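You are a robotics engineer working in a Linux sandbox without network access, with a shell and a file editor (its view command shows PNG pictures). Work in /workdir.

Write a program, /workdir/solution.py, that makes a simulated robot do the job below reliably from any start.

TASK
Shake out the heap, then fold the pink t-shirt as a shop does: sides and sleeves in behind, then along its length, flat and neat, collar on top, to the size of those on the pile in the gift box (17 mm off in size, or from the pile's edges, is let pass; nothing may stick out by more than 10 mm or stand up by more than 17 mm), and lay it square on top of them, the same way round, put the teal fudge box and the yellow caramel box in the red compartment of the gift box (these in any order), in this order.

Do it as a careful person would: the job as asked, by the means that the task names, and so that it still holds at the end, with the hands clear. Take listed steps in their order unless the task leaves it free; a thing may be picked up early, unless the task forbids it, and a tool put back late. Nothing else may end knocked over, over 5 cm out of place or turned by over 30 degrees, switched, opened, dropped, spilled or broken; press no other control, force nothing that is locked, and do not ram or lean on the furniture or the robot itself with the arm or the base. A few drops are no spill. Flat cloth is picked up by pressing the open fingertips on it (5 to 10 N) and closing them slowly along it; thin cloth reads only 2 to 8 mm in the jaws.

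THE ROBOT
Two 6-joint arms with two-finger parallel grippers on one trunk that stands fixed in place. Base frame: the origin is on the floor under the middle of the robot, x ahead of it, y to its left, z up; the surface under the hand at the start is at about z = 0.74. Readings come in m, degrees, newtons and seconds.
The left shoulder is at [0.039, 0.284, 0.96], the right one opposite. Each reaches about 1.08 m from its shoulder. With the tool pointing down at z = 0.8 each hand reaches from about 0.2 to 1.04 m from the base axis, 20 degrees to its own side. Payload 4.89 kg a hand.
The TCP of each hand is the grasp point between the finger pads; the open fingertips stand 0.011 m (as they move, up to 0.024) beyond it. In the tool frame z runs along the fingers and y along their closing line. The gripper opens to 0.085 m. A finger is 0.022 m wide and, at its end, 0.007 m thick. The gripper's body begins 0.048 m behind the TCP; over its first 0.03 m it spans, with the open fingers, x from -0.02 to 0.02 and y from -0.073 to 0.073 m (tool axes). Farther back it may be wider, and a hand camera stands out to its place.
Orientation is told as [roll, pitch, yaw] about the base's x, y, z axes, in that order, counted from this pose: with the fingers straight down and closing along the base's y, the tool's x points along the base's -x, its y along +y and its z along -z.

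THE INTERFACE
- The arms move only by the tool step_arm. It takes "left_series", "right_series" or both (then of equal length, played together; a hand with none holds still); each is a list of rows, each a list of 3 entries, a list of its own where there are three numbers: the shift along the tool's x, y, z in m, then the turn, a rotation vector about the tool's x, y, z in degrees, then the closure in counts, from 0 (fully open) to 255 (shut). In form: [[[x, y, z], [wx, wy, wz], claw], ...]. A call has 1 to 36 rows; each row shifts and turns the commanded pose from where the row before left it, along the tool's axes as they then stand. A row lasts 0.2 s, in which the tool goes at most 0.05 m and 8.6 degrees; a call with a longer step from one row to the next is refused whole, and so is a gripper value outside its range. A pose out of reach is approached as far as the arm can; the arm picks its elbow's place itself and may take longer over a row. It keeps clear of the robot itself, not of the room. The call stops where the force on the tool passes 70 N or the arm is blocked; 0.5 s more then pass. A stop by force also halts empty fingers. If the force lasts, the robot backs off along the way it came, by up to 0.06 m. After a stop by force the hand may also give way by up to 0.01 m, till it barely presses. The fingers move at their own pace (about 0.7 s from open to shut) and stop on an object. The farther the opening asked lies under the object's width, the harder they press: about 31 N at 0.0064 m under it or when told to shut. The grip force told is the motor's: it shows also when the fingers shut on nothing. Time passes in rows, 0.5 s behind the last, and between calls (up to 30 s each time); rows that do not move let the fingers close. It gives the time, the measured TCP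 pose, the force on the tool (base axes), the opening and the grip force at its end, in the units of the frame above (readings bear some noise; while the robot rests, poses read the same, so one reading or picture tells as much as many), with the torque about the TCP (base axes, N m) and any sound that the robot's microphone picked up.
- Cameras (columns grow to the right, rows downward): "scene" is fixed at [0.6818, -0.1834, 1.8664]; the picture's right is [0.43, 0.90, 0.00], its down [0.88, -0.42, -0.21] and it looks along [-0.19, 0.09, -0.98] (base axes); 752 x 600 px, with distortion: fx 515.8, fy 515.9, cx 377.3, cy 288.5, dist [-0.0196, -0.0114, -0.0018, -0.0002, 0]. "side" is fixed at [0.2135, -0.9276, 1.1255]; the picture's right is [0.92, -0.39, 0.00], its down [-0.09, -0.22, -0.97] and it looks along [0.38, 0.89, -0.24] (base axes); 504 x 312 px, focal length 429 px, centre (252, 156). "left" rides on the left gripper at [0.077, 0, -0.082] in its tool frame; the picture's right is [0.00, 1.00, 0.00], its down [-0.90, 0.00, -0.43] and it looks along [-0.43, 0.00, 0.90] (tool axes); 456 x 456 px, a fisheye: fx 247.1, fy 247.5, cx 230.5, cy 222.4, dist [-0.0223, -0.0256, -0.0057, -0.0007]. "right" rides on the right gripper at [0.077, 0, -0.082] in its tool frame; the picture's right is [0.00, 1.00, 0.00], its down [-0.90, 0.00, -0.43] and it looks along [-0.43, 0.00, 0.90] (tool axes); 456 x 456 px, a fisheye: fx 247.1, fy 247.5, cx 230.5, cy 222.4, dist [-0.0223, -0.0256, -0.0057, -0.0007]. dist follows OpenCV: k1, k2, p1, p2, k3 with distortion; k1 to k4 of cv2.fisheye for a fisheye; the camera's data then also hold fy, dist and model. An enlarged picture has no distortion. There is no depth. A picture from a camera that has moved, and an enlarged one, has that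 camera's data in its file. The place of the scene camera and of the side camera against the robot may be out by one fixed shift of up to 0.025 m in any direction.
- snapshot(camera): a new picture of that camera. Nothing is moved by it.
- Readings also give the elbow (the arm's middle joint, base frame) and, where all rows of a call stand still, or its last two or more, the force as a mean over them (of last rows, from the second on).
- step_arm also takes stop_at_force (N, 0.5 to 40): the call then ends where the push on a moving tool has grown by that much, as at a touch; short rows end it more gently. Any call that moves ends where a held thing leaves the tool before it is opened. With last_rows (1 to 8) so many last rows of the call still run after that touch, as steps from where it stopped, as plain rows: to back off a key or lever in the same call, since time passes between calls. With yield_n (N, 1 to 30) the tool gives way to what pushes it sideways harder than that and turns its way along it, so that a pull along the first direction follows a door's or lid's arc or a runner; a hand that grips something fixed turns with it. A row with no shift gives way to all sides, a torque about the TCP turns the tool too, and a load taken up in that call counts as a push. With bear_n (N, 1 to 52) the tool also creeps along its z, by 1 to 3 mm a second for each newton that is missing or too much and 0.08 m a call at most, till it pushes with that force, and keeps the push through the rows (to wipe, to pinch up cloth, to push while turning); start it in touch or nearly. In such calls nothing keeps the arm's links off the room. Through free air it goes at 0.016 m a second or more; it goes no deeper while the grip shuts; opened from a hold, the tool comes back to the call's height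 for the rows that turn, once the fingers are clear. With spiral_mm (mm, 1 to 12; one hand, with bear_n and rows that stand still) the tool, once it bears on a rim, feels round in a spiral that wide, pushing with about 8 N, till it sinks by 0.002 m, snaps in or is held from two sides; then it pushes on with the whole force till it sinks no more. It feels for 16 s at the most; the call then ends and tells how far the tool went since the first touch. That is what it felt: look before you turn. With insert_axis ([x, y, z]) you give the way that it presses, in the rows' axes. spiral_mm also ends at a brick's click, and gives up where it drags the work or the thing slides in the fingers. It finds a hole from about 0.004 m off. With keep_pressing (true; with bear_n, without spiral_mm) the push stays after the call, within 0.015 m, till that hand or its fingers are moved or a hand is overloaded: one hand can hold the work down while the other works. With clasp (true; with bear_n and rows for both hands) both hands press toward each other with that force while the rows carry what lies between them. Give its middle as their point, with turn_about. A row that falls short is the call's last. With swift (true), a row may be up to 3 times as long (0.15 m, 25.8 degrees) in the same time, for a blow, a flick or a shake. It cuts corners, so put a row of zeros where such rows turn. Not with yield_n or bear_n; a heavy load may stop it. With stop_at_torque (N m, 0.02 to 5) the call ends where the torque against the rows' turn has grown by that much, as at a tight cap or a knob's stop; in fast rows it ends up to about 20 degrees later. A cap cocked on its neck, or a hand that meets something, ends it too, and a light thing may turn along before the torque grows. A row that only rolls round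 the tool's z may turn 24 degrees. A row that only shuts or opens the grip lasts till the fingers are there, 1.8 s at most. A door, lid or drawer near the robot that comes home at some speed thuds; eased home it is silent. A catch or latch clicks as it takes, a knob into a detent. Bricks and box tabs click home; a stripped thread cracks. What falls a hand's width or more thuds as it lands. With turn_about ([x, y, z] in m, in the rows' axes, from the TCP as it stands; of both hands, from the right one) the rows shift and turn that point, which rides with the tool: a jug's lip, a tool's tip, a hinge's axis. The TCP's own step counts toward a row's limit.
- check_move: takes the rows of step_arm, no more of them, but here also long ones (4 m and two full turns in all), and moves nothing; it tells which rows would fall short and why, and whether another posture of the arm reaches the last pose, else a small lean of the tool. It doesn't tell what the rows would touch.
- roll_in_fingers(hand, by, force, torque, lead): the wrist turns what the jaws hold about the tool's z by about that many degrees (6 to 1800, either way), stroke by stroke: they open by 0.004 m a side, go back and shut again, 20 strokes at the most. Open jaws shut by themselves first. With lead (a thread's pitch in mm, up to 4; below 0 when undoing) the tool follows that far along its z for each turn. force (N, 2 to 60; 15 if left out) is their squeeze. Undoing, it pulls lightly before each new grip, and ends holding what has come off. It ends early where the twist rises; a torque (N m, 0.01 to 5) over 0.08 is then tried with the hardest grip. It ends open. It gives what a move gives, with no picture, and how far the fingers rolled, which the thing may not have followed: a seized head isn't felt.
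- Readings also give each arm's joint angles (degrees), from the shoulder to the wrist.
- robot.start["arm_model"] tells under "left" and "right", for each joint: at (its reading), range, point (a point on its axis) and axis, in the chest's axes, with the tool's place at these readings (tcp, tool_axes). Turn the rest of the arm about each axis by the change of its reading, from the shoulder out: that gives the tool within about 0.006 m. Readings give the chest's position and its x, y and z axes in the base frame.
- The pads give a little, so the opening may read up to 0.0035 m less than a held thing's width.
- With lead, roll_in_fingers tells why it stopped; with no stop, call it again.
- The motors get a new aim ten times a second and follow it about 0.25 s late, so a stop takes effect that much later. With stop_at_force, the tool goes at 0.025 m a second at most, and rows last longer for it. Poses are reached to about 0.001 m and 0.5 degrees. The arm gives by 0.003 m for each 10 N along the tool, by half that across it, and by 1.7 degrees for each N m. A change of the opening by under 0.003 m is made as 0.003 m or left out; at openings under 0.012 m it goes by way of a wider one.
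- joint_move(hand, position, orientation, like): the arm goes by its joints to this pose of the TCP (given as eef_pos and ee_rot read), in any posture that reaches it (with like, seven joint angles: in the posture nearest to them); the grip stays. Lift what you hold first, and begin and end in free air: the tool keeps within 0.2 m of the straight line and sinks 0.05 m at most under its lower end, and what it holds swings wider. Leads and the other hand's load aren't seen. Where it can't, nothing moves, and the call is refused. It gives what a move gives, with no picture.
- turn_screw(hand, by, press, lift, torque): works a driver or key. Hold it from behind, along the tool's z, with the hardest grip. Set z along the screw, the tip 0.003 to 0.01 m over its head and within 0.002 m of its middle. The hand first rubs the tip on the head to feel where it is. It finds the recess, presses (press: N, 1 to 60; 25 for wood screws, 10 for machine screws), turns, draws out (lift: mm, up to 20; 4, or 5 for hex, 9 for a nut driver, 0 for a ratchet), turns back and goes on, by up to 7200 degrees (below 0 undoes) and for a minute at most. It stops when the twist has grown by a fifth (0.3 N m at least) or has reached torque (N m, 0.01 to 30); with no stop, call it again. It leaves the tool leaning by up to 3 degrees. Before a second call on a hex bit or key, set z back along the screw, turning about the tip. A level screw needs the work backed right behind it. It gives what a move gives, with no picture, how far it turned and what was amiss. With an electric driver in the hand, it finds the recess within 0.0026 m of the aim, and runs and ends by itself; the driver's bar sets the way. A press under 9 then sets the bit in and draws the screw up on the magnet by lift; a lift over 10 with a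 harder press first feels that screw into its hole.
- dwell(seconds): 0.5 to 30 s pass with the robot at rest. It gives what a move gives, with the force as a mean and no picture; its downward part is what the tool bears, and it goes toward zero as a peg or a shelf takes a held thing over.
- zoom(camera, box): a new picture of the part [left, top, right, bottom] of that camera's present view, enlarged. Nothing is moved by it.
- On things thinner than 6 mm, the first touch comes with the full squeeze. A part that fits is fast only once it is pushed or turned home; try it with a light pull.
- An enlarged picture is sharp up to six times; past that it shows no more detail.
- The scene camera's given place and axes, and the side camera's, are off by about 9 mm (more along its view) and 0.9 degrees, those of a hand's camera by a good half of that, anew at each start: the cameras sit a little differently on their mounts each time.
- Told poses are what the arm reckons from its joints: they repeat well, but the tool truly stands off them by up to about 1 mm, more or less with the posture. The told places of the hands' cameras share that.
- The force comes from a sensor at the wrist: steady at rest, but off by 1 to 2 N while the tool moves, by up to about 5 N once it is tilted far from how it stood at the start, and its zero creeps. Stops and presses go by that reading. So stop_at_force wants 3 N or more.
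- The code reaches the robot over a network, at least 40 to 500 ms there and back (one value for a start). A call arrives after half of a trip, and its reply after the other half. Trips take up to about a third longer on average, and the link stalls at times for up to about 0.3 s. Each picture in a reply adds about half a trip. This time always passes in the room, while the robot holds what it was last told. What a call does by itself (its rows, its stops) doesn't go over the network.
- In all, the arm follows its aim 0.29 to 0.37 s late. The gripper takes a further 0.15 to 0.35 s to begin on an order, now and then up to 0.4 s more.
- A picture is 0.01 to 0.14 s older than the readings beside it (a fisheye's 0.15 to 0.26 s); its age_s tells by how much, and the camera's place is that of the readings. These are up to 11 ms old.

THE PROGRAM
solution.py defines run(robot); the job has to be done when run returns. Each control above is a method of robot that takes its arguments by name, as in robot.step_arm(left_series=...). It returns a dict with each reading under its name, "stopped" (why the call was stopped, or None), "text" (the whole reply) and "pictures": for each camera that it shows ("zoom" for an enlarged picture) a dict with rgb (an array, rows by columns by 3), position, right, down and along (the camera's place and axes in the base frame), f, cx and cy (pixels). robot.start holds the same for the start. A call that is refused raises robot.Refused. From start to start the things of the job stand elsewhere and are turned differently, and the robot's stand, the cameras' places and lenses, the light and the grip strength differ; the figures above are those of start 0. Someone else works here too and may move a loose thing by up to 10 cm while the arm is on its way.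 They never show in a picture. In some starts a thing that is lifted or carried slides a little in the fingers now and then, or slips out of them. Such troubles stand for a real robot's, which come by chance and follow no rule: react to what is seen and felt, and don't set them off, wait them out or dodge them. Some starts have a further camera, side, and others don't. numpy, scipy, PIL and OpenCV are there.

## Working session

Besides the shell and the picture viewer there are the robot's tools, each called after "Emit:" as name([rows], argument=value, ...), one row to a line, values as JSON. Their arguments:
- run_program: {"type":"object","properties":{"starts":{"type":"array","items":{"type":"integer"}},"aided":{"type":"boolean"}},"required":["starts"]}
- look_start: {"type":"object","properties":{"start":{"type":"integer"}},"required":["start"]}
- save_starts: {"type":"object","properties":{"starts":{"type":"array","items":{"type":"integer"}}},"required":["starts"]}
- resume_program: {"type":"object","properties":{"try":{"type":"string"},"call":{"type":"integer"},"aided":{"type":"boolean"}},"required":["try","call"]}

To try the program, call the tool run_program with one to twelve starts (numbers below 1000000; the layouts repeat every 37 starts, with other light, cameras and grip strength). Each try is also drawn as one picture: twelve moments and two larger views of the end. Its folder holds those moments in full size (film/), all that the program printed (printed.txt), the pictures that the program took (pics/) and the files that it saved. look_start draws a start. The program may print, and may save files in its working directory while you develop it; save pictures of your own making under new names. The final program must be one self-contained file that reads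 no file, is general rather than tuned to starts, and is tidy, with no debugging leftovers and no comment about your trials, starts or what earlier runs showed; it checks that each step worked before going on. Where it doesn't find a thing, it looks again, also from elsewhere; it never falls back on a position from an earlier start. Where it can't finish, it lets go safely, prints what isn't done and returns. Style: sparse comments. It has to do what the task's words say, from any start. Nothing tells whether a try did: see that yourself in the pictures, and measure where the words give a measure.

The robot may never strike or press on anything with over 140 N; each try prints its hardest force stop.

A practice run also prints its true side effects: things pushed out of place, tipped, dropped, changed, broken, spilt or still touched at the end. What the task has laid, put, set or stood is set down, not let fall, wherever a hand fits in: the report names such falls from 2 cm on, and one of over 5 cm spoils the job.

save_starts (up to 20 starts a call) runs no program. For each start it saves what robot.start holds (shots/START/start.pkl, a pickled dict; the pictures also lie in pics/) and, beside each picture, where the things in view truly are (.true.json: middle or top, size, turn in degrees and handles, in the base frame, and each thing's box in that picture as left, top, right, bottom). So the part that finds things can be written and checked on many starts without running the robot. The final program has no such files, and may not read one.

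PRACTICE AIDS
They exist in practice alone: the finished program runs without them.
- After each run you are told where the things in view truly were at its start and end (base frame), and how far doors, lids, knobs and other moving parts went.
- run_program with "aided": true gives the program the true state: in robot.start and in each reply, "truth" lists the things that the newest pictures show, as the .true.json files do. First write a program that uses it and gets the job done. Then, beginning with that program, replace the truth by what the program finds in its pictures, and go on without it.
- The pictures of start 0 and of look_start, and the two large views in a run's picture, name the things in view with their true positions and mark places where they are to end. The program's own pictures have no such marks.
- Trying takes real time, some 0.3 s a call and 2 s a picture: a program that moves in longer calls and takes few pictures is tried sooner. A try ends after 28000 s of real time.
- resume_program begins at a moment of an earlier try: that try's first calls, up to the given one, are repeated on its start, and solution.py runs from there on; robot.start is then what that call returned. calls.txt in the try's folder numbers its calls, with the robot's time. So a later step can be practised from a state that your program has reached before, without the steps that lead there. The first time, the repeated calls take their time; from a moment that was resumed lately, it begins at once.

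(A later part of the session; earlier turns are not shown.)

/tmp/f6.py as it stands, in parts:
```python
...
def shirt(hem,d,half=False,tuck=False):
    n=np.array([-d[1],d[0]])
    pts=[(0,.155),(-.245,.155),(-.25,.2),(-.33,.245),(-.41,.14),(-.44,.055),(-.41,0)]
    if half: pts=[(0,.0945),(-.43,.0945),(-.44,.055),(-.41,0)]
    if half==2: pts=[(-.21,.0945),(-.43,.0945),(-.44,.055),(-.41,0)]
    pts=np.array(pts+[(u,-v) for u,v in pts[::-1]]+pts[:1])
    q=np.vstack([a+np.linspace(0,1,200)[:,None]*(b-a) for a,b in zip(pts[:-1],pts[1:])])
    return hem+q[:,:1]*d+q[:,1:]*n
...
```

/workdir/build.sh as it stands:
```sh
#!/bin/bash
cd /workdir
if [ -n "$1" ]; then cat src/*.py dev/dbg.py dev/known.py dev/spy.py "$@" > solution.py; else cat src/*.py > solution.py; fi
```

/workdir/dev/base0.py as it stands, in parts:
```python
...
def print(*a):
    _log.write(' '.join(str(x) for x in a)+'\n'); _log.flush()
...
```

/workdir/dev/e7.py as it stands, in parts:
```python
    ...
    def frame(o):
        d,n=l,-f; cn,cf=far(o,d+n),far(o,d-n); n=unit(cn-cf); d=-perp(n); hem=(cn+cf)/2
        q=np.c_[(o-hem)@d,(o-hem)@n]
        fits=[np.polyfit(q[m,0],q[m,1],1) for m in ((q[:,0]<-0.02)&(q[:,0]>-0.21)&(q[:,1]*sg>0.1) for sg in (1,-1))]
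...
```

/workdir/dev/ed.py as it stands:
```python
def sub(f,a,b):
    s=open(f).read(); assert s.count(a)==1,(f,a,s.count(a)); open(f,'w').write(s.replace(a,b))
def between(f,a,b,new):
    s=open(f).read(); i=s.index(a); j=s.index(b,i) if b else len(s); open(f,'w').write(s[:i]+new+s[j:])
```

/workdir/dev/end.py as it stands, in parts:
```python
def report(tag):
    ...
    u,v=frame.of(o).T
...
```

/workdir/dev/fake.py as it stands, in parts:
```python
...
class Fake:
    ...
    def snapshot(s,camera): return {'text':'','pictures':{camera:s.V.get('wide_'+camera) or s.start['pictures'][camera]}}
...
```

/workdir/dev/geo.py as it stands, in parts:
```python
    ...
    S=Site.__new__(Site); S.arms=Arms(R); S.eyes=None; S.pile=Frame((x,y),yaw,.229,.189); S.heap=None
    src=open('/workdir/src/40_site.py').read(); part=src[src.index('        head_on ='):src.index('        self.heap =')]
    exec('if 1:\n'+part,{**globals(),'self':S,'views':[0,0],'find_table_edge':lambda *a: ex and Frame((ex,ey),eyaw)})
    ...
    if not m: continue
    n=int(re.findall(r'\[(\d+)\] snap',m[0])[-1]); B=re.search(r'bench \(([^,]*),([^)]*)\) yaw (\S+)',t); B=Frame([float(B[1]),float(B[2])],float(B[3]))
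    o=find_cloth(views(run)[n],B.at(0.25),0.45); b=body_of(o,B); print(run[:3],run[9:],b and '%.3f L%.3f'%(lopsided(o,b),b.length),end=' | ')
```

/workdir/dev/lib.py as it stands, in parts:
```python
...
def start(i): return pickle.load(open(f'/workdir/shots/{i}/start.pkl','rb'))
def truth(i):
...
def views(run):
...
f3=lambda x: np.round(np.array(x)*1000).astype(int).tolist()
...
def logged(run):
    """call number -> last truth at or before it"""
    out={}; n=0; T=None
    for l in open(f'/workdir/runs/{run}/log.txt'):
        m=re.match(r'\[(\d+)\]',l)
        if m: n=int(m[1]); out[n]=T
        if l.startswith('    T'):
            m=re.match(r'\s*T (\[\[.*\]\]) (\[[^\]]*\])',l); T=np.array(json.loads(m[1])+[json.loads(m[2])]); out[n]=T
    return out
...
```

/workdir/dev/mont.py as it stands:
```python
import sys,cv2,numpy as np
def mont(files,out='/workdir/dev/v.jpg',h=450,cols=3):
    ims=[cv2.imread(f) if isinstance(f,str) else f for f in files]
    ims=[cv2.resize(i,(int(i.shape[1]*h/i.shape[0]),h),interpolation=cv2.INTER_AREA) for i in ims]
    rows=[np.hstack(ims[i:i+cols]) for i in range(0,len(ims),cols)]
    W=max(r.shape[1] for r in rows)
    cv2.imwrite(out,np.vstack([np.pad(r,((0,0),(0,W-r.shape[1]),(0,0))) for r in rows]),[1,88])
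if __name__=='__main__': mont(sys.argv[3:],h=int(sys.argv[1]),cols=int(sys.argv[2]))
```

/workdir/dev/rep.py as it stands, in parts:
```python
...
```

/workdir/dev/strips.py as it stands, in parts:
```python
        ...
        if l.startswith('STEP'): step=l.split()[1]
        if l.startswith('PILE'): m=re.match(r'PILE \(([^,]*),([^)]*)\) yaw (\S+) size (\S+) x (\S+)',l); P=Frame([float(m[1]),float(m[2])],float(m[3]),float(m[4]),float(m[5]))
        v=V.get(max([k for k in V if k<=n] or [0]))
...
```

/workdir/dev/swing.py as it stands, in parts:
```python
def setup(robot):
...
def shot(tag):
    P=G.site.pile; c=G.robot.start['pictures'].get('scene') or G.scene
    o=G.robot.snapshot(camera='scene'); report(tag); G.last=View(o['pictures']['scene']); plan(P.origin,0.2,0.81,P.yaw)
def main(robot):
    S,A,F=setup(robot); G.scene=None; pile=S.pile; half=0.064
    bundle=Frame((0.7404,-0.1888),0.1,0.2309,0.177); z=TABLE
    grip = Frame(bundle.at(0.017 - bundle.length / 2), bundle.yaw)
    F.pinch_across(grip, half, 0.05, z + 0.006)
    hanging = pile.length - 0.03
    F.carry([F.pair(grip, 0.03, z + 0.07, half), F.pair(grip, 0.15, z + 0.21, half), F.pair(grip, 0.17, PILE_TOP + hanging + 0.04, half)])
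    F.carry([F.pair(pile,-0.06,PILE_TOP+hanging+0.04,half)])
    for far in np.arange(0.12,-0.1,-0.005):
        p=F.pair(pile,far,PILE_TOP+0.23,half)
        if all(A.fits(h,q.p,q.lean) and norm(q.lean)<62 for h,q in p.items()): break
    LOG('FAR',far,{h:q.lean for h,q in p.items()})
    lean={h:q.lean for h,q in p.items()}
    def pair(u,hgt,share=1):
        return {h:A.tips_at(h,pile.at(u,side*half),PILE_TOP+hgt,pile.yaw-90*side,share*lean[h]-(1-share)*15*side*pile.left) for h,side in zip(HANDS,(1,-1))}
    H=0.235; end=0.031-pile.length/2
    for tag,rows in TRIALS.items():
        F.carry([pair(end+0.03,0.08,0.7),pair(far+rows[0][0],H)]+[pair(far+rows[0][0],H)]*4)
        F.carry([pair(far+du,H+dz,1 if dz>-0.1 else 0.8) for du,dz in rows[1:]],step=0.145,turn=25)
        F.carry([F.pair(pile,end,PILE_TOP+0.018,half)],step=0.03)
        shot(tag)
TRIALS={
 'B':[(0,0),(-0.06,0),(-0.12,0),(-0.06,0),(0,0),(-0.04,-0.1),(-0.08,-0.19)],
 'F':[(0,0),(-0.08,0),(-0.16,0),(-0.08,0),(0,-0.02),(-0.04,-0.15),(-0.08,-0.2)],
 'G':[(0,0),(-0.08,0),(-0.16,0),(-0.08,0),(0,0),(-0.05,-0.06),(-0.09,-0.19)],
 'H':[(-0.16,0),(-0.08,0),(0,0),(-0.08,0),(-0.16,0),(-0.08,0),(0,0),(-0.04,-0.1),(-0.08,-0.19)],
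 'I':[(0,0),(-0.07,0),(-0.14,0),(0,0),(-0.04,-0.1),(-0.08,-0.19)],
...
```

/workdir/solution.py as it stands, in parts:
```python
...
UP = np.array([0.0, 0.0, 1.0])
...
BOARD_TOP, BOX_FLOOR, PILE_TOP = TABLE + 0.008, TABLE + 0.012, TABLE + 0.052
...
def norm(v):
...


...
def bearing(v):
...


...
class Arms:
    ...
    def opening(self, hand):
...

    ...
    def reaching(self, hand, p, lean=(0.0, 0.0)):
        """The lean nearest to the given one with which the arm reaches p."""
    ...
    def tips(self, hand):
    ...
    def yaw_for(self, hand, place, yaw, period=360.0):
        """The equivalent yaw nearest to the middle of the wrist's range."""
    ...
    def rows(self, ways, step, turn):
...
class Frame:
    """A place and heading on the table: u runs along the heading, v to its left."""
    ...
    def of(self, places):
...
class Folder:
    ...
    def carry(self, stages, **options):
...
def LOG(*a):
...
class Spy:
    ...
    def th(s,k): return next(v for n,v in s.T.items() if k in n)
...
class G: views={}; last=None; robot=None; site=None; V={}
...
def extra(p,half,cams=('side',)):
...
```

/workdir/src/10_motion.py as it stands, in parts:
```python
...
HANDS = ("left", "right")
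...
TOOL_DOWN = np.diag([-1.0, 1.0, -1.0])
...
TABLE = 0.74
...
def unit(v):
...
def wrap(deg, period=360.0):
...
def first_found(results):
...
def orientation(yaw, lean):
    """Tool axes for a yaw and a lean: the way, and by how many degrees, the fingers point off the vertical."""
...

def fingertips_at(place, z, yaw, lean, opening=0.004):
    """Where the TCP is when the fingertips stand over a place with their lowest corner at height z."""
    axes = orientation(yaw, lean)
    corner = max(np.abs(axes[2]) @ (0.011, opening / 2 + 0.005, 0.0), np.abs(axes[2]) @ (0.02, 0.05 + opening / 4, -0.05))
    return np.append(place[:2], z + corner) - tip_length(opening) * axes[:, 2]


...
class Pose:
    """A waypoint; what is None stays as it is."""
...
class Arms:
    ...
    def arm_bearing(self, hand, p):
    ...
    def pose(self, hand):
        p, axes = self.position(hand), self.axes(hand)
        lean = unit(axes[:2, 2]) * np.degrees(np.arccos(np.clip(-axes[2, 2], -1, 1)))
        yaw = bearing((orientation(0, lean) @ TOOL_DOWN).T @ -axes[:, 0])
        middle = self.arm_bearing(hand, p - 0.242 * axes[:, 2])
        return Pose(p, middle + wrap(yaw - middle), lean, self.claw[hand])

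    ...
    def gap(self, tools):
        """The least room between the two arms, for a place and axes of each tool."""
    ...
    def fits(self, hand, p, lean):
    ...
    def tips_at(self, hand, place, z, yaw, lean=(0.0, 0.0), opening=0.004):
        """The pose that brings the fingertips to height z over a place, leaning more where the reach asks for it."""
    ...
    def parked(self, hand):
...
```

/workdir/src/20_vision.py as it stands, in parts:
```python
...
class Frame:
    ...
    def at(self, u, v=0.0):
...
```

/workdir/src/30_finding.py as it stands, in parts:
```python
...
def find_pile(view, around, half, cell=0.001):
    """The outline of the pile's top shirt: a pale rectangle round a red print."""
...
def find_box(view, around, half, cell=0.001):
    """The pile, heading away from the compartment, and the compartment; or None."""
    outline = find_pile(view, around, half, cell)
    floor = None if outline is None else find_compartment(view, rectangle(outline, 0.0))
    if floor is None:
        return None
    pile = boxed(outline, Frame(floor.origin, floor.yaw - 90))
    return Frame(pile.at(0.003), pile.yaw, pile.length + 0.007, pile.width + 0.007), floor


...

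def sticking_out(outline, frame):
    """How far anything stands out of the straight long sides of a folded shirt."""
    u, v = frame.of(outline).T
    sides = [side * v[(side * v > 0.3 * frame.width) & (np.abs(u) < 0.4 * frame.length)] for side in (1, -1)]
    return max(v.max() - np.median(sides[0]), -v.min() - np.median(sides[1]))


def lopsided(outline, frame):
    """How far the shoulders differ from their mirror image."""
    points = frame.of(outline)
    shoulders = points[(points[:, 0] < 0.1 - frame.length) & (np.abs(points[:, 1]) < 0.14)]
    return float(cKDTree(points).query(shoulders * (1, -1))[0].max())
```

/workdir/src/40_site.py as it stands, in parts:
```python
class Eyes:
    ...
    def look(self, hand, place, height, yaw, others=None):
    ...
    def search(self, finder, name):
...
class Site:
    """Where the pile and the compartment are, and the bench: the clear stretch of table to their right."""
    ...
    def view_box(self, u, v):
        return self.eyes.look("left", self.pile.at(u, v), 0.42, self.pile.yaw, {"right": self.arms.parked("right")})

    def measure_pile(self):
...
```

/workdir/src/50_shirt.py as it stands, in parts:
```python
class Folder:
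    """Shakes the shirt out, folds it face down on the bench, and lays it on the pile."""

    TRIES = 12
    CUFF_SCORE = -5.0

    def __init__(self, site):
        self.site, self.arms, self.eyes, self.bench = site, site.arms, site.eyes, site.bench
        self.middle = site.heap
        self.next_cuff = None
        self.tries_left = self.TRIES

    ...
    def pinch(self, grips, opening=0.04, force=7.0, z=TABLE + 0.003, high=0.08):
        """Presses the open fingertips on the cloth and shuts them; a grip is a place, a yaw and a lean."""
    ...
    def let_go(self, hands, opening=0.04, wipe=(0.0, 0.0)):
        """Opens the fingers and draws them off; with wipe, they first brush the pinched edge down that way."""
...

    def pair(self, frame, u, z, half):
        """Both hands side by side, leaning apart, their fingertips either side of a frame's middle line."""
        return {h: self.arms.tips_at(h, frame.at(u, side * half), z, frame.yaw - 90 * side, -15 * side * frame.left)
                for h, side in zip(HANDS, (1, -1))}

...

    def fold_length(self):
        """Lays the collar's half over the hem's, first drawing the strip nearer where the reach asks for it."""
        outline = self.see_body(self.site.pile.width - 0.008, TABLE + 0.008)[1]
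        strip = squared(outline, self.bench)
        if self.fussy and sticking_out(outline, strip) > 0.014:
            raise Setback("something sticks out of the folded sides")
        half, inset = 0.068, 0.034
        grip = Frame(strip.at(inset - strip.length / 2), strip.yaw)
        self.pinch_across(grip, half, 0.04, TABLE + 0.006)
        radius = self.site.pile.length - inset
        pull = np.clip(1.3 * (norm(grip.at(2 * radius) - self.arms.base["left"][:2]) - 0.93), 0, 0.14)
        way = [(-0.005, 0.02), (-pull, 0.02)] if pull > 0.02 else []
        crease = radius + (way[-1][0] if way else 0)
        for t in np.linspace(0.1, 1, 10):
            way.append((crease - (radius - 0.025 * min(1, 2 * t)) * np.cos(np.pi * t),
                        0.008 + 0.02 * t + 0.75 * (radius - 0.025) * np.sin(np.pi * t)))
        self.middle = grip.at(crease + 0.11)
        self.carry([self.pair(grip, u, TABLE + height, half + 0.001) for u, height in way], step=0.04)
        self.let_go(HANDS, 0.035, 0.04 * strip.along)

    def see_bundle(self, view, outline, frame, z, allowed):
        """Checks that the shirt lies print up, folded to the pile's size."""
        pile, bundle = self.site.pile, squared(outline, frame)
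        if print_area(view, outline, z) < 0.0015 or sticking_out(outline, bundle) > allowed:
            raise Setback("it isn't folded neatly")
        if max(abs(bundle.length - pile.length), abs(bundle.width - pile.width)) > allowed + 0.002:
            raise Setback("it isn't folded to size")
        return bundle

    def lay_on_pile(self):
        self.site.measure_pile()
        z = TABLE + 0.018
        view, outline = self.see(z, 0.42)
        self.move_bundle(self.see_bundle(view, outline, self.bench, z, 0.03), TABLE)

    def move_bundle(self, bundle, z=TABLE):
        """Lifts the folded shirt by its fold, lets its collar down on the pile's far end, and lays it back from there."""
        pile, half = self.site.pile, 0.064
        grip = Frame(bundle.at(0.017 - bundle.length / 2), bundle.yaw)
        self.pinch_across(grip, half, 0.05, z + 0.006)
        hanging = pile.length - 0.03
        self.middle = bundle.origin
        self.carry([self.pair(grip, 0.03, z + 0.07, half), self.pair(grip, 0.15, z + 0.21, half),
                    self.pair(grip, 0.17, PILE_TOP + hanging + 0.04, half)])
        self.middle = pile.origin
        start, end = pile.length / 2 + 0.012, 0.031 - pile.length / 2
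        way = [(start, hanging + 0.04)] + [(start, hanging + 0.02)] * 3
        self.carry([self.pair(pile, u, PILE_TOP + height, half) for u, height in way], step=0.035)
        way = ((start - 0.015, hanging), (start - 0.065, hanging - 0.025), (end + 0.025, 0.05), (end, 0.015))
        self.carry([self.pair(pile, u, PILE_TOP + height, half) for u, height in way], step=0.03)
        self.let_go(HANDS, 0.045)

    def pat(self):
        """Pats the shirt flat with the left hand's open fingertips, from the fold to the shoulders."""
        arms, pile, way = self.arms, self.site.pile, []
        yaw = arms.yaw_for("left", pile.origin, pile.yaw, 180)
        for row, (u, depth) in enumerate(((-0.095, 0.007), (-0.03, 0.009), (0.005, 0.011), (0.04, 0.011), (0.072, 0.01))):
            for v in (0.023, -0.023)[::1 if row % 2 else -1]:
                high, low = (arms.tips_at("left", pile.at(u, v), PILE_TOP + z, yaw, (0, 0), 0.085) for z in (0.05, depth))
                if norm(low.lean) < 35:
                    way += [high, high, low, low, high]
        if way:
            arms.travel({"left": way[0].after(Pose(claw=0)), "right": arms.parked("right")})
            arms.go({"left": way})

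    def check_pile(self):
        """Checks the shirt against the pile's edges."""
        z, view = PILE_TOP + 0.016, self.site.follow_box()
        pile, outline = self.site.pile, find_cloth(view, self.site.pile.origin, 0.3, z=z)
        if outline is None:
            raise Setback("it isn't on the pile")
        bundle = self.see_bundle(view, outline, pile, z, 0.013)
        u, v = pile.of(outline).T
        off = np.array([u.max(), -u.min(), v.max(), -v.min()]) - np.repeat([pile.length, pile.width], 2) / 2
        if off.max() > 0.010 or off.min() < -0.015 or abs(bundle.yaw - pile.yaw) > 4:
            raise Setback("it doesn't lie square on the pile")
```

View /workdir/dev/v.jpg

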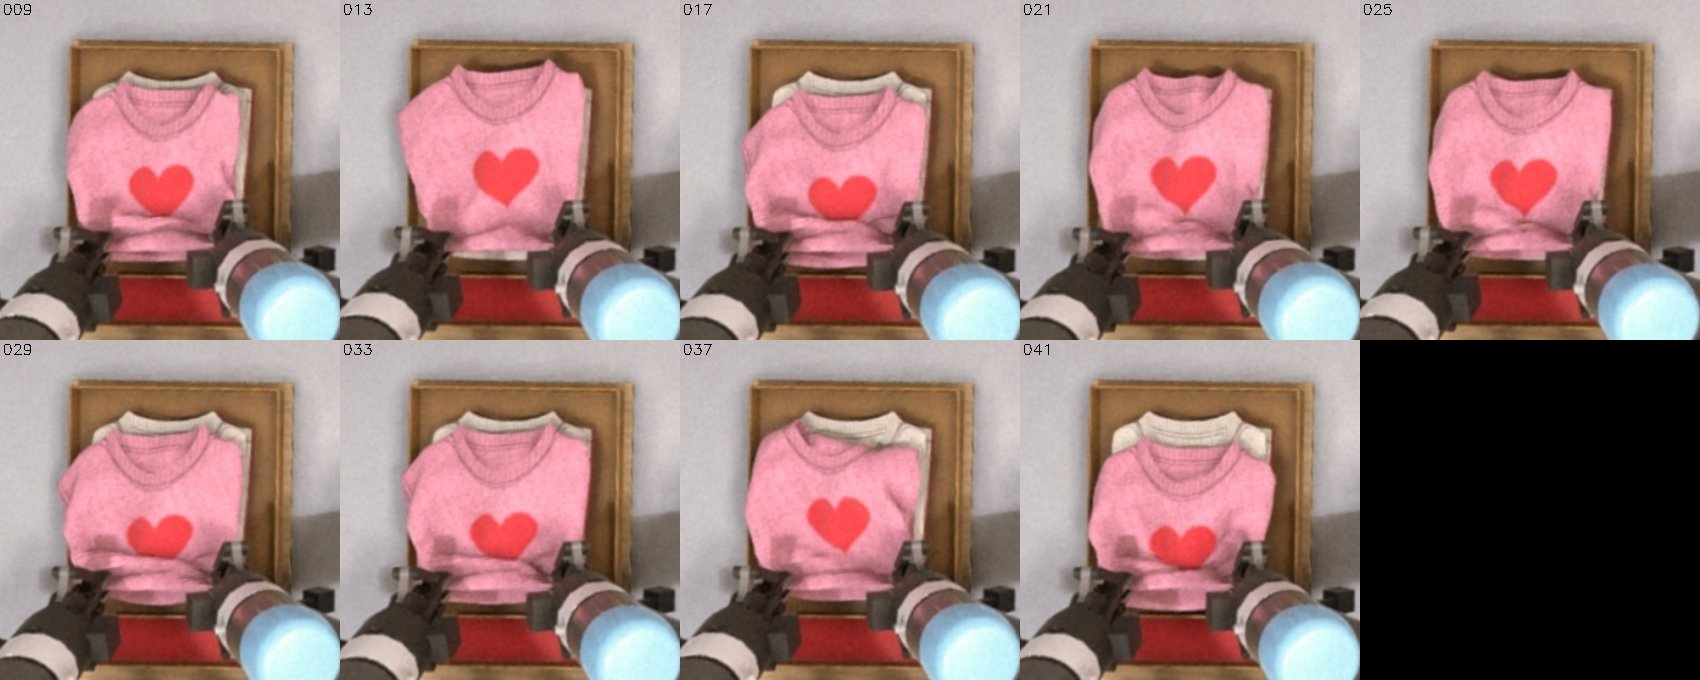

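```bash
cd /workdir && python3 - <<'E'
t=open('dev/swing.py').read()
t=t.replace("def main(robot):",'''def peek(tag):
    A=G.site.arms; G.robot.snapshot(camera='scene'); T=G.robot.th('pink'); l,r=A.tips('left'),A.tips('right'); f=Frame((l+r)/2,bearing(l-r)-90)
    q=np.array(T['own_corners']+[T['neck']]); LOG('PEEK',tag,np.round(1000*np.c_[f.of(q),q[:,2]-l[2]]).astype(int).tolist(),A.opening('left'),A.opening('right'))
    extra((l+r)/2-0.1*UP,0.22,('side',))
def main(robot):''')
t=t.replace("    hanging = pile.length - 0.03\n","    hanging = pile.length - 0.03; G.robot.start['pictures']['side']=G.robot.snapshot(camera='side')['pictures']['side']; peek('pinched')\n")
t=t.replace("    F.carry([F.pair(pile,-0.06,PILE_TOP+hanging+0.04,half)])\n","    peek('lifted'); F.carry([F.pair(pile,-0.2,PILE_TOP+hanging+0.04,half)]); peek('turned')\n")
t=t.replace("        F.carry([pair(end+0.03,0.08,0.7),pair(far+rows[0][0],H)]+[pair(far+rows[0][0],H)]*4)\n","        F.carry(([] if tag==list(TRIALS)[0] else [pair(end+0.03,0.08,0.7)])+[pair(far+rows[0][0],H)]*3); peek('ready')\n")
t=t[:t.index('TRIALS={')]+'''TRIALS={
 'A':[(-0.2,0),(-0.1,0),(0,-0.02),(-0.04,-0.15),(-0.08,-0.2)],
 'F':[(0,0),(-0.08,0),(-0.16,0),(-0.08,0),(0,-0.02),(-0.04,-0.15),(-0.08,-0.2)],
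}
'''
open('dev/swing.py','w').write(t)
E
./build.sh dev/rep.py dev/swing.py; python3 -m py_compile solution.py
```

```text
(no output)
```

Emit:
resume_program(try="026_start2", call=155, aided=true)

```text
start 2: the program ran to its end; ended at 380 s after 24 calls; force stops 0; side effects: gift tee is still touched; picture: runs/030_start2/film.png
truly, at the start (base frame, m): pink t-shirt middle [0.613, -0.433, 0.772], its own corners (two of the hem, then the upper outer ends) [[0.562, -0.493, 0.741], [0.606, -0.435, 0.741], [0.719, -0.466, 0.741], [0.52, -0.419, 0.741]], the middle of its top edge [0.688, -0.388, 0.745], 21% lying open; teal fudge box middle [0.905, 0.309, 0.76], turned -132.0 degrees; red compartment of the gift box top [0.923, 0.212, 0.752], turned -132.0 degrees; yellow caramel box middle [0.825, 0.22, 0.76], turned -132.0 degrees
truly, at the end (base frame, m): pink t-shirt middle [1.042, 0.114, 0.807], its own corners (two of the hem, then the upper outer ends) [[1.158, 0.126, 0.802], [1.081, 0.036, 0.801], [1.018, 0.061, 0.805], [1.117, 0.072, 0.8]], the middle of its top edge [1.125, 0.032, 0.795], 27% lying open; teal fudge box middle [0.905, 0.309, 0.76], turned -132.0 degrees; red compartment of the gift box top [0.923, 0.212, 0.752], turned -132.0 degrees; yellow caramel box middle [0.825, 0.22, 0.76], turned -132.0 degrees; present board middle [1.001, 0.143, 0.744], turned -132.0 degrees; brown gift box middle [1.025, 0.122, 0.762], turned -132.0 degrees; folded white t-shirt middle [1.044, 0.103, 0.783], turned -131.0 degrees; folded red t-shirt middle [1.053, 0.099, 0.762], turned -132.0 degrees; red checked napkin middle [1.418, 0.296, 0.76], its own corners [[1.361, 0.387, 0.741], [1.347, 0.295, 0.741], [1.335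, 0.268, 0.741], [1.547, 0.267, 0.741]], 26% lying open
```

```bash
cd /workdir; grep -E "^(FAR|PEEK|RESULT|SETB|.*Error|     > )" runs/030_start2/log.txt | cut -c1-190 | head -30; python3 - <<'E'
import cv2,glob,numpy as np
fs=sorted(glob.glob('/workdir/runs/030_start2/side_*.png'))+sorted(glob.glob('/workdir/runs/030_start2/plan_*.png'))
ims=[cv2.resize(cv2.imread(f),(440,300) if 'side' in f else (300,300)) for f in fs]
a,b=np.hstack(ims[:4]),np.hstack(ims[4:]); b=np.pad(b,((0,0),(0,a.shape[1]-b.shape[1]),(0,0)))
cv2.imwrite('/workdir/dev/v.jpg',np.vstack([a,b]))
E
```

```text
PEEK pinched [[147, 39, 0], [140, -40, 1], [57, -50, 1], [106, -57, 5], [183, -10, -1]] 0.0072 0.0072
PEEK lifted [[5, 35, -161], [2, -38, -166], [0, -52, -79], [23, -47, -120], [25, 0, -191]] 0.0069 0.0069
PEEK turned [[1, 52, -166], [-13, -32, -160], [-6, -48, -73], [6, -34, -132], [14, -4, -189]] 0.0069 0.0069
FAR 0.004999999999999893 {'left': array([ 56.66118568, -16.3136012 ]), 'right': array([43.94744921, 24.0019162 ])}
PEEK ready [[14, 91, -160], [-1, -8, -169], [2, -35, -86], [22, -1, -147], [35, 26, -188]] 0.0069 0.0069
RESULT A top 0.841 corners [[-92, 88], [-88, -86], [120, -48], [73, 116]] z [10, 25, 6, -5] hem [[57, 101], [49, -20]] neck [104.   1.]
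PEEK ready [[18, 98, -163], [5, -8, -174], [7, -36, -105], [27, 25, -157], [45, 24, -187]] 0.0063 0.0069
RESULT F top 0.841 corners [[-92, 89], [-88, -86], [109, -81], [75, 113]] z [8, 25, 7, -2] hem [[71, 92], [72, -26]] neck [108.  -0.]
```

View /workdir/dev/v.jpg

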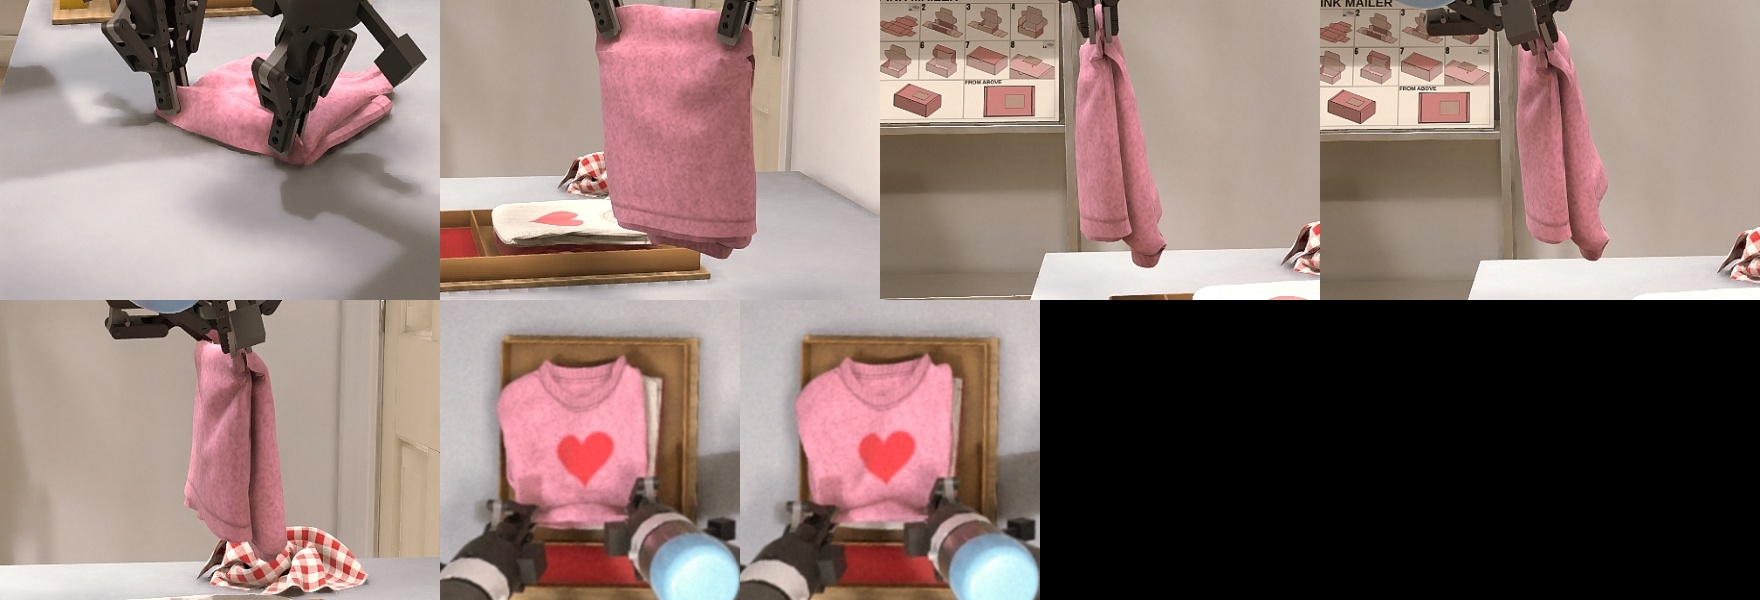

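```bash
cd /workdir && python3 - <<'E'
exec(open('dev/ed.py').read())
M,H='src/10_motion.py','src/50_shirt.py'
sub(M,'def fingertips_at(','''def yaw_and_lean(axes):
    lean = unit(axes[:2, 2]) * np.degrees(np.arccos(np.clip(-axes[2, 2], -1, 1)))
    return bearing((orientation(0, lean) @ TOOL_DOWN).T @ -axes[:, 0]), lean


def fingertips_at(''')
between(M,"        lean = unit(axes[:2, 2]) * np.degrees(np.arccos(np.clip(-axes[2, 2], -1, 1)))\n        yaw =","        middle = self.arm_bearing(hand, p - 0.242","        yaw, lean = yaw_and_lean(axes)\n")
between(H,"    def pair(self","    def fold_length",'''    def astride(self, hand, frame, u, z, half, roll):
        """A hand to its side of a frame's middle line, closing along it, pitched only as the reach asks; or None."""
        side = 1 if hand == "left" else -1
        level = frame.yaw - 90 * side
        for pitch in range(0, 55, 5):
            axes = Rotation.from_rotvec(np.append(-pitch * frame.left, 0), degrees=True).apply(orientation(level, roll * frame.left).T).T
            yaw, lean = yaw_and_lean(axes)
            pose = Pose(fingertips_at(frame.at(u, side * half), z, yaw, lean), level + wrap(yaw - level), lean)
            if self.arms.fits(hand, pose.p, lean):
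                return pose
        return None

    def pair(self, frame, u, z, half, rolls=(-15, 15)):
        """Both hands side by side, their fingertips either side of a frame's middle line."""
        return {h: self.astride(h, frame, u, z, half, roll)
                or self.arms.tips_at(h, frame.at(u, side * half), z, frame.yaw - 90 * side, roll * frame.left)
                for h, side, roll in zip(HANDS, (1, -1), rolls)}

    def pinch_across(self, grip, half, opening, z, rolls=(-15, 15)):
        self.pinch({h: (grip.at(0, side * half), grip.yaw - 90 * side, roll * grip.left)
                    for h, side, roll in zip(HANDS, (1, -1), rolls)}, opening, 10.0, z)

    def rolls_for(self, u, half, most):
        """The least sideways leans with which both hands get that far over the pile; or None."""
        rolls = [first_found(roll if self.astride(h, self.site.pile, u, PILE_TOP + 0.24, half, roll) else None
                             for roll in range(least, most + 1, 5)) for h, least in zip(HANDS, (-15, 15))]
        return None if None in rolls else rolls

''')
between(H,"    def move_bundle","    def pat(",'''    def move_bundle(self, bundle):
        """Lifts the folded shirt by its fold and lays it on the pile, collar first.

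        The hands keep their sideways lean throughout, since a change shears the hanging shirt. Where they can't get
        over the pile's far end, they swing the collar out to it.
        """
        pile, half = self.site.pile, 0.064
        hanging, start, end = pile.length - 0.03, pile.length / 2 + 0.012, 0.031 - pile.length / 2
        choices = [(start, 30)] + [(u, 45) for u in np.arange(0.005, end, -0.01)]
        far, rolls = next(((u, rolls) for u, most in choices if (rolls := self.rolls_for(u, half, most))), (end, (15, 45)))

        def holding(frame, way):
            return [self.pair(frame, u, PILE_TOP + height, half, rolls) for u, height in way]

        grip, low = Frame(bundle.at(0.017 - bundle.length / 2), bundle.yaw), TABLE - PILE_TOP
        self.pinch_across(grip, half, 0.05, TABLE + 0.006, rolls)
        self.middle = bundle.origin
        self.carry(holding(grip, ((0.03, low + 0.07), (0.15, low + 0.21), (0.17, hanging + 0.04))))
        self.middle = pile.origin
        if far == start:
            self.carry(holding(pile, [(start, hanging + 0.04)] + [(start, hanging + 0.02)] * 3), step=0.035)
            way = ((start - 0.015, hanging), (start - 0.065, hanging - 0.025), (end + 0.025, 0.05), (end, 0.015))
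        else:
            self.carry(holding(pile, [(far, hanging + 0.035)] * 3), step=0.035)
            swing = ((-0.08, 0.035), (-0.16, 0.035), (-0.08, 0.035), (0.0, 0.015), (-0.04, -0.115), (-0.08, -0.165))
            self.carry(holding(pile, [(far + du, hanging + dz) for du, dz in swing]), step=0.147, turn=25.0)
            way = [(end, 0.015)]
        self.carry(holding(pile, way), step=0.03)
        self.let_go(HANDS, 0.045)

''')
sub(H,"self.bench, z, 0.03), TABLE)","self.bench, z, 0.03))")
E
python3 - <<'E'
exec(open('/workdir/dev/lib.py').read())
print([ (j['range']) for j in start(0)['arm_model']['left']['joints']] if isinstance(start(0)['arm_model']['left'],dict) and 'joints' in start(0)['arm_model']['left'] else str(start(0)['arm_model']['left'])[:900])
class R: start=start(0)
for i in range(20):
    P=truth(i)('white')
    if not P: continue
    S=Site.__new__(Site); S.arms=Arms(R); S.eyes=S.bench=S.heap=None; S.pile=Frame(P['centre'],P['yaw']+90,.229,.189); F=Folder(S); st=.1265
    far,rolls=next(((u,r) for u,m in [(st,30)]+[(u,45) for u in np.arange(.005,-.083,-.01)] if (r:=F.rolls_for(u,.064,m))),(0,0))
    p=F.pair(S.pile,far,PILE_TOP+.24,.064,rolls); q=F.pair(S.pile,-.083,PILE_TOP+.015,.064,rolls)
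    print(i,S.pile.origin.round(2),round(S.pile.yaw),round(far,3),rolls,[round(x.lean@S.pile.along) for x in p.values()],[round(x.lean@S.pile.along) for x in q.values()],round(S.arms.gap({h:(x.p,orientation(x.yaw,x.lean)) for h,x in p.items()}),3))
E
```

```text
{'at': [8.62, 16.3, 0.0, 81.07, 97.34, 90.0, 8.61], 'range': [[-170.0, 170.0], [-95.0, 112.0], [0.0, 0.0], [2.0, 164.0], [-66.0, 273.0], [-170.0, 170.0], [-175.0, 175.0]], 'point': [[0.06, 0.42, 0.0], [0.0393, 0.2836, 0.0], [0.0393, 0.2836, 0.0], [0.1769, 0.3952, 0.4079], [0.5612, 0.337, 0.3577], [0.5422, 0.2114, 0.3577], [0.641, 0.1964, 0.2576]], 'axis': [[0.0, 0.0, -1.0], [0.1498, 0.9887, 0.0], [0.0, 0.0, 0.0], [0.1498, 0.9887, 0.0], [-0.1498, -0.9887, 0.0], [0.9887, -0.1498, -0.0005], [0.0005, -0.0001, 1.0]], 'slides': [False, False, False, False, False, False, False], 'tcp': [0.641, 0.1965, 0.1156], 'tool_axes': [[-1.0, 0.0001, 0.0005], [0.0001, 1.0, 0.0001], [-0.0005, 0.0001, -1.0]]}
0 [0.67 0.25] -3 0.127 [-15, 15] [0, 15] [0, 0] 0.096
1 [0.56 0.28] 3 0.127 [-15, 15] [0, 5] [0, 0] 0.095
3 [0.62 0.27] 10 0.127 [-15, 15] [0, 20] [0, 0] 0.098
4 [0.62 0.11] -2 0.127 [-15, 15] [0, 0] [0, 0] 0.094
5 [0.57 0.24] -7 0.127 [-15, 15] [0, 0] [0, 0] 0.094
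6 [0.67 0.21] 3 0.127 [-15, 15] [0, 15] [0, 0] 0.096
7 [0.62 0.32] -2 0.127 [-15, 15] [0, 20] [0, 0] 0.098
8 [0.71 0.22] 2 0.127 [-15, 15] [0, 20] [0, 0] 0.098
9 [0.62 0.24] -3 0.127 [-15, 15] [0, 5] [0, 0] 0.095
11 [0.56 0.26] 4 0.127 [-15, 15] [0, 0] [0, 0] 0.094
12 [0.51 0.18] 2 0.127 [-15, 15] [0, 0] [0, 0] 0.094
13 [0.52 0.18] -8 0.127 [-15, 15] [0, 0] [0, 0] 0.094
14 [0.51 0.22] -4 0.127 [-15, 15] [0, 0] [0, 0] 0.094
15 [0.86 0.24] -3 0.005 [-15, 15] [0, 34] [0, 0] 0.1
16 [0.56 0.18] 0 0.127 [-15, 15] [0, 0] [0, 0] 0.094
17 [0.71 0.26] -2 0.127 [-15, 15] [0, 24] [0, 0] 0.1
18 [0.61 0.27] -4 0.127 [-15, 15] [0, 5] [0, 0] 0.095
19 [0.56 0.3 ] -5 0.127 [-15, 15] [0, 0] [0, 0] 0.094
```

```bash
cd /workdir && python3 - <<'E'
exec(open('dev/ed.py').read())
H='src/50_shirt.py'
sub(H,'''        yaw = arms.yaw_for("left", pile.origin, pile.yaw, 180)
''','''        lean = norm(arms.reaching("left", np.append(pile.at(0.072), PILE_TOP + 0.05)))
        outward = bearing(pile.origin - arms.base["left"][:2])
        yaw = pile.yaw if lean < 8 else outward if lean < 33 else outward + 174
''')
sub(H,"if norm(low.lean) < 35:","if norm(high.lean) < 58:")
t=open('dev/swing.py').read()
t=t[:t.index('def main')]+'''def main(robot):
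    S,A,F=setup(robot); G.robot.start['pictures']['side']=G.robot.snapshot(camera='side')['pictures']['side']
    F.move_bundle(Frame((0.7404,-0.1888),0.1,0.2309,0.177)); shot('laid'); F.pat(); shot('patted')
    try: F.check_pile()
    except Setback: pass
    extra(np.append(S.pile.origin,0.8),0.2,('side',))
'''
t=t.replace("c=G.robot.start['pictures'].get('scene') or G.scene","pass")
open('dev/swing.py','w').write(t)
E
./build.sh dev/rep.py dev/swing.py; python3 -m py_compile solution.py
```

```text
(no output)
```

Emit:
resume_program(try="026_start2", call=155, aided=true)

```text
start 2: the program ran to its end; ended at 390 s after 19 calls; force stops 0; side effects: none; picture: runs/031_start2/film.png
truly, at the start (base frame, m): pink t-shirt middle [0.613, -0.433, 0.772], its own corners (two of the hem, then the upper outer ends) [[0.562, -0.493, 0.741], [0.606, -0.435, 0.741], [0.719, -0.466, 0.741], [0.52, -0.419, 0.741]], the middle of its top edge [0.688, -0.388, 0.745], 21% lying open; teal fudge box middle [0.905, 0.309, 0.76], turned -132.0 degrees; red compartment of the gift box top [0.923, 0.212, 0.752], turned -132.0 degrees; yellow caramel box middle [0.825, 0.22, 0.76], turned -132.0 degrees
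truly, at the end (base frame, m): pink t-shirt middle [1.036, 0.106, 0.805], its own corners (two of the hem, then the upper outer ends) [[1.117, 0.076, 0.804], [1.065, 0.019, 0.808], [1.008, 0.06, 0.805], [1.057, 0.041, 0.815]], the middle of its top edge [1.127, 0.033, 0.795], 29% lying open; teal fudge box middle [0.905, 0.309, 0.76], turned -132.0 degrees; red compartment of the gift box top [0.923, 0.212, 0.752], turned -132.0 degrees; yellow caramel box middle [0.825, 0.22, 0.76], turned -132.0 degrees; folded white t-shirt middle [1.044, 0.103, 0.783], turned -131.0 degrees; present board middle [1.001, 0.143, 0.744], turned -132.0 degrees; brown gift box middle [1.025, 0.122, 0.762], turned -132.0 degrees; folded red t-shirt middle [1.053, 0.099, 0.762], turned -132.0 degrees
```

```bash
cd /workdir; grep -E "^(FAR|PEEK|RESULT|EDGES|BUNDLE|SETB|.*Error|  gap|     > )" runs/031_start2/log.txt | cut -c1-190 | head -30; cat > dev/row.py <<'E'
import cv2,glob,sys,numpy as np
fs=sum((sorted(glob.glob(f'/workdir/runs/{a}')) for a in sys.argv[2:]),[]); h=int(sys.argv[1])
ims=[cv2.resize(im:=cv2.imread(f),(im.shape[1]*h//im.shape[0],h),interpolation=cv2.INTER_AREA) for f in fs]
cv2.imwrite('/workdir/dev/v.jpg',np.hstack(ims))
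E
python3 dev/row.py 340 '031_start2/plan_*' '031_start2/side_*'
```

```text
RESULT laid top 0.827 corners [[-104, 85], [-103, -86], [111, -85], [85, 105]] z [25, 8, 12, 2] hem [[73, 28], [71, -50]] neck [109.   1.]
RESULT laid top 0.827 corners [[-104, 85], [-103, -86], [111, -85], [85, 105]] z [25, 8, 12, 2] hem [[73, 28], [71, -50]] neck [109.   1.]
RESULT patted top 0.824 corners [[-107, 85], [-106, -85], [110, -84], [84, 106]] z [18, 6, 12, 2] hem [[73, 28], [71, -50]] neck [109.   2.]
EDGES [4. 5. 1. 9.]
RESULT  top 0.824 corners [[-107, 85], [-106, -85], [110, -84], [84, 106]] z [18, 6, 12, 2] hem [[73, 28], [71, -50]] neck [109.   2.]
BUNDLE (1.0408,0.1029) yaw -44.4 size 0.2418 x 0.1992 out 0.0071 print 0.0034 vs pile [ 0.0002 -0.0015] -2.9
```

View /workdir/dev/v.jpg

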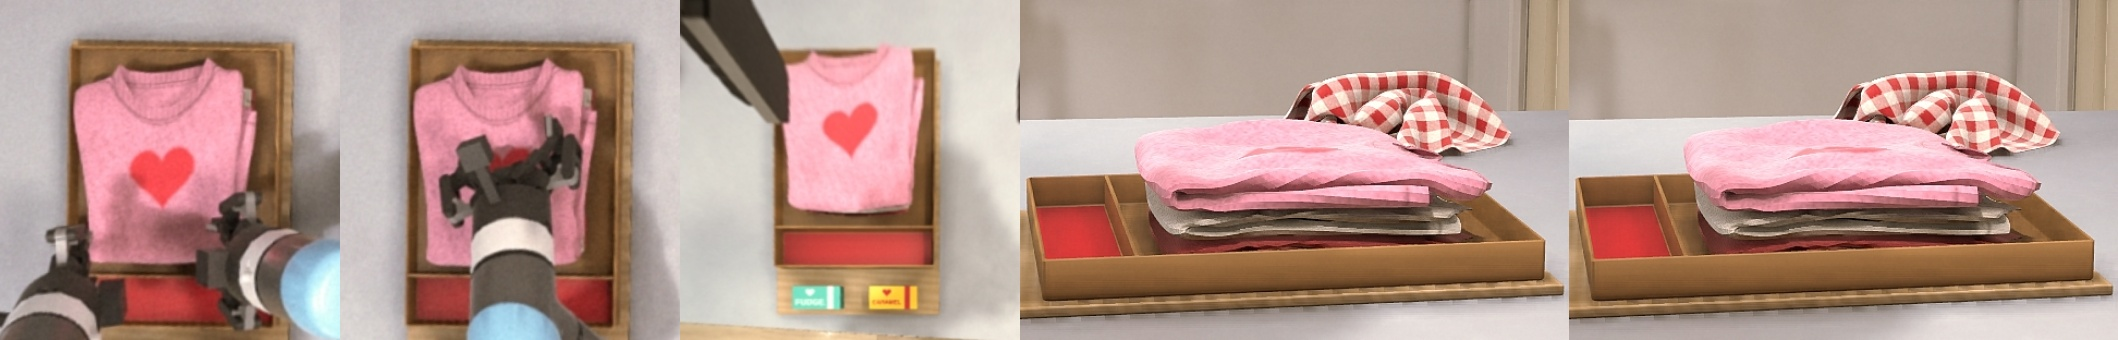

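```bash
cd /workdir && cat > /tmp/t.py <<'E'
exec(open('/workdir/dev/lib.py').read())
for run in ('026_start2','025_start2','026_start10','026_start15','027_start4','026_start14','027_start16','027_start0'):
    t=open(f'/workdir/runs/{run}/log.txt').read(); n=int(re.findall(r'\[(\d+)\] snap',t[:t.index('\nPILE')])[-1]); m=re.search(r'PILE \(([^,]*),([^)]*)\) yaw (\S+) size (\S+) x (\S+)',t); P=Frame([float(m[1]),float(m[2])],float(m[3]),float(m[4]),float(m[5]))
    o=find_pile(views(run)[n],P.origin,0.32); u,v=P.of(o).T
    print(run,' '.join('%d/%d'%(1000*v[k].max(),-1000*v[k].min()) for x in np.arange(-.09,.09,.02) for k in [np.abs(u-x)<0.01]),'p',f3(np.percentile(v,[95,5])),f3(np.percentile(u,[99.5,3])))
E
python3 /tmp/t.py
```

```text
026_start2 84/87 85/89 86/88 88/90 90/90 91/91 95/91 96/92 97/93 p [95, -92] [107, -114]
025_start2 85/88 86/89 87/88 88/90 91/90 92/91 95/92 95/93 96/93 p [94, -92] [107, -114]
026_start10 85/86 85/88 86/87 89/88 91/88 91/90 92/90 93/89 93/90 p [92, -90] [107, -113]
026_start15 84/87 85/88 86/88 88/89 90/89 90/90 91/90 91/89 92/89 p [91, -90] [107, -113]
027_start4 86/89 87/90 88/90 91/91 92/91 92/92 93/92 93/91 94/90 p [93, -91] [109, -114]
026_start14 85/89 87/90 87/90 88/90 90/90 90/90 90/91 91/90 92/89 p [91, -90] [109, -114]
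027_start16 83/88 84/89 87/88 89/89 90/89 90/90 91/90 91/89 92/88 p [91, -89] [107, -113]
027_start0 85/88 85/88 87/88 89/89 90/89 90/90 91/90 91/89 92/88 p [91, -89] [107, -113]
```

```bash
cd /workdir && python3 - <<'E'
exec(open('dev/ed.py').read())
F,S,H='src/30_finding.py','src/40_site.py','src/50_shirt.py'
sub(F,"    return Frame(pile.at(0.003), pile.yaw, pile.length + 0.007, pile.width + 0.007), floor","""    left, right = long_sides(outline, pile)
    return Frame(pile.at(0.003, (left + right) / 2), pile.yaw, pile.length + 0.007, left - right + 0.009), floor""")
between(F,"def sticking_out","def lopsided",'''def long_sides(outline, frame):
    """Where a folded shirt's left and right sides mostly run."""
    u, v = frame.of(outline).T
    return [np.median(v[(side * v > 0.3 * frame.width) & (np.abs(u) < 0.4 * frame.length)]) for side in (1, -1)]


def sticking_out(outline, frame):
    """How far anything stands out of a folded shirt's sides."""
    (left, right), v = long_sides(outline, frame), frame.of(outline)[:, 1]
    return max(v.max() - left, right - v.min())


''')
sub(S,'''        return self.eyes.look("left", self.pile.at(u, v), 0.42, self.pile.yaw, {"right": self.arms.parked("right")})
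''','''        outward = self.pile.origin - self.arms.base["left"][:2]
        yaw = bearing(outward) if norm(outward) > 0.85 else self.pile.yaw
        return self.eyes.look("left", self.pile.at(u, v), 0.42, yaw, {"right": self.arms.parked("right")})
''')
sub(H,"if max(abs(bundle.length - pile.length), abs(bundle.width - pile.width)) > allowed + 0.002:","if max(abs(bundle.length + 0.003 - pile.length), abs(bundle.width + 0.003 - pile.width)) > allowed + 0.002:")
sub(H,"self.see_bundle(view, outline, pile, z, 0.013)","self.see_bundle(view, outline, pile, z, 0.012)")
sub(H,"TRIES = 12","TRIES = 20")
E
cat > dev/var.py <<'E'
VAR={'all':dict(wall=2300,sweets=1)}
E
./build.sh dev/end.py dev/var.py && python3 dev/dry.py 0 4 12 15 2>&1 | tail -5; cp -r src old/src_032
```

```text
0 calls 93 t 192 [] check_pile call 87
4 calls 93 t 192 [] check_pile call 87
12 calls 93 t 191 [] check_pile call 87
15 calls 94 t 194 [] check_pile call 88
```

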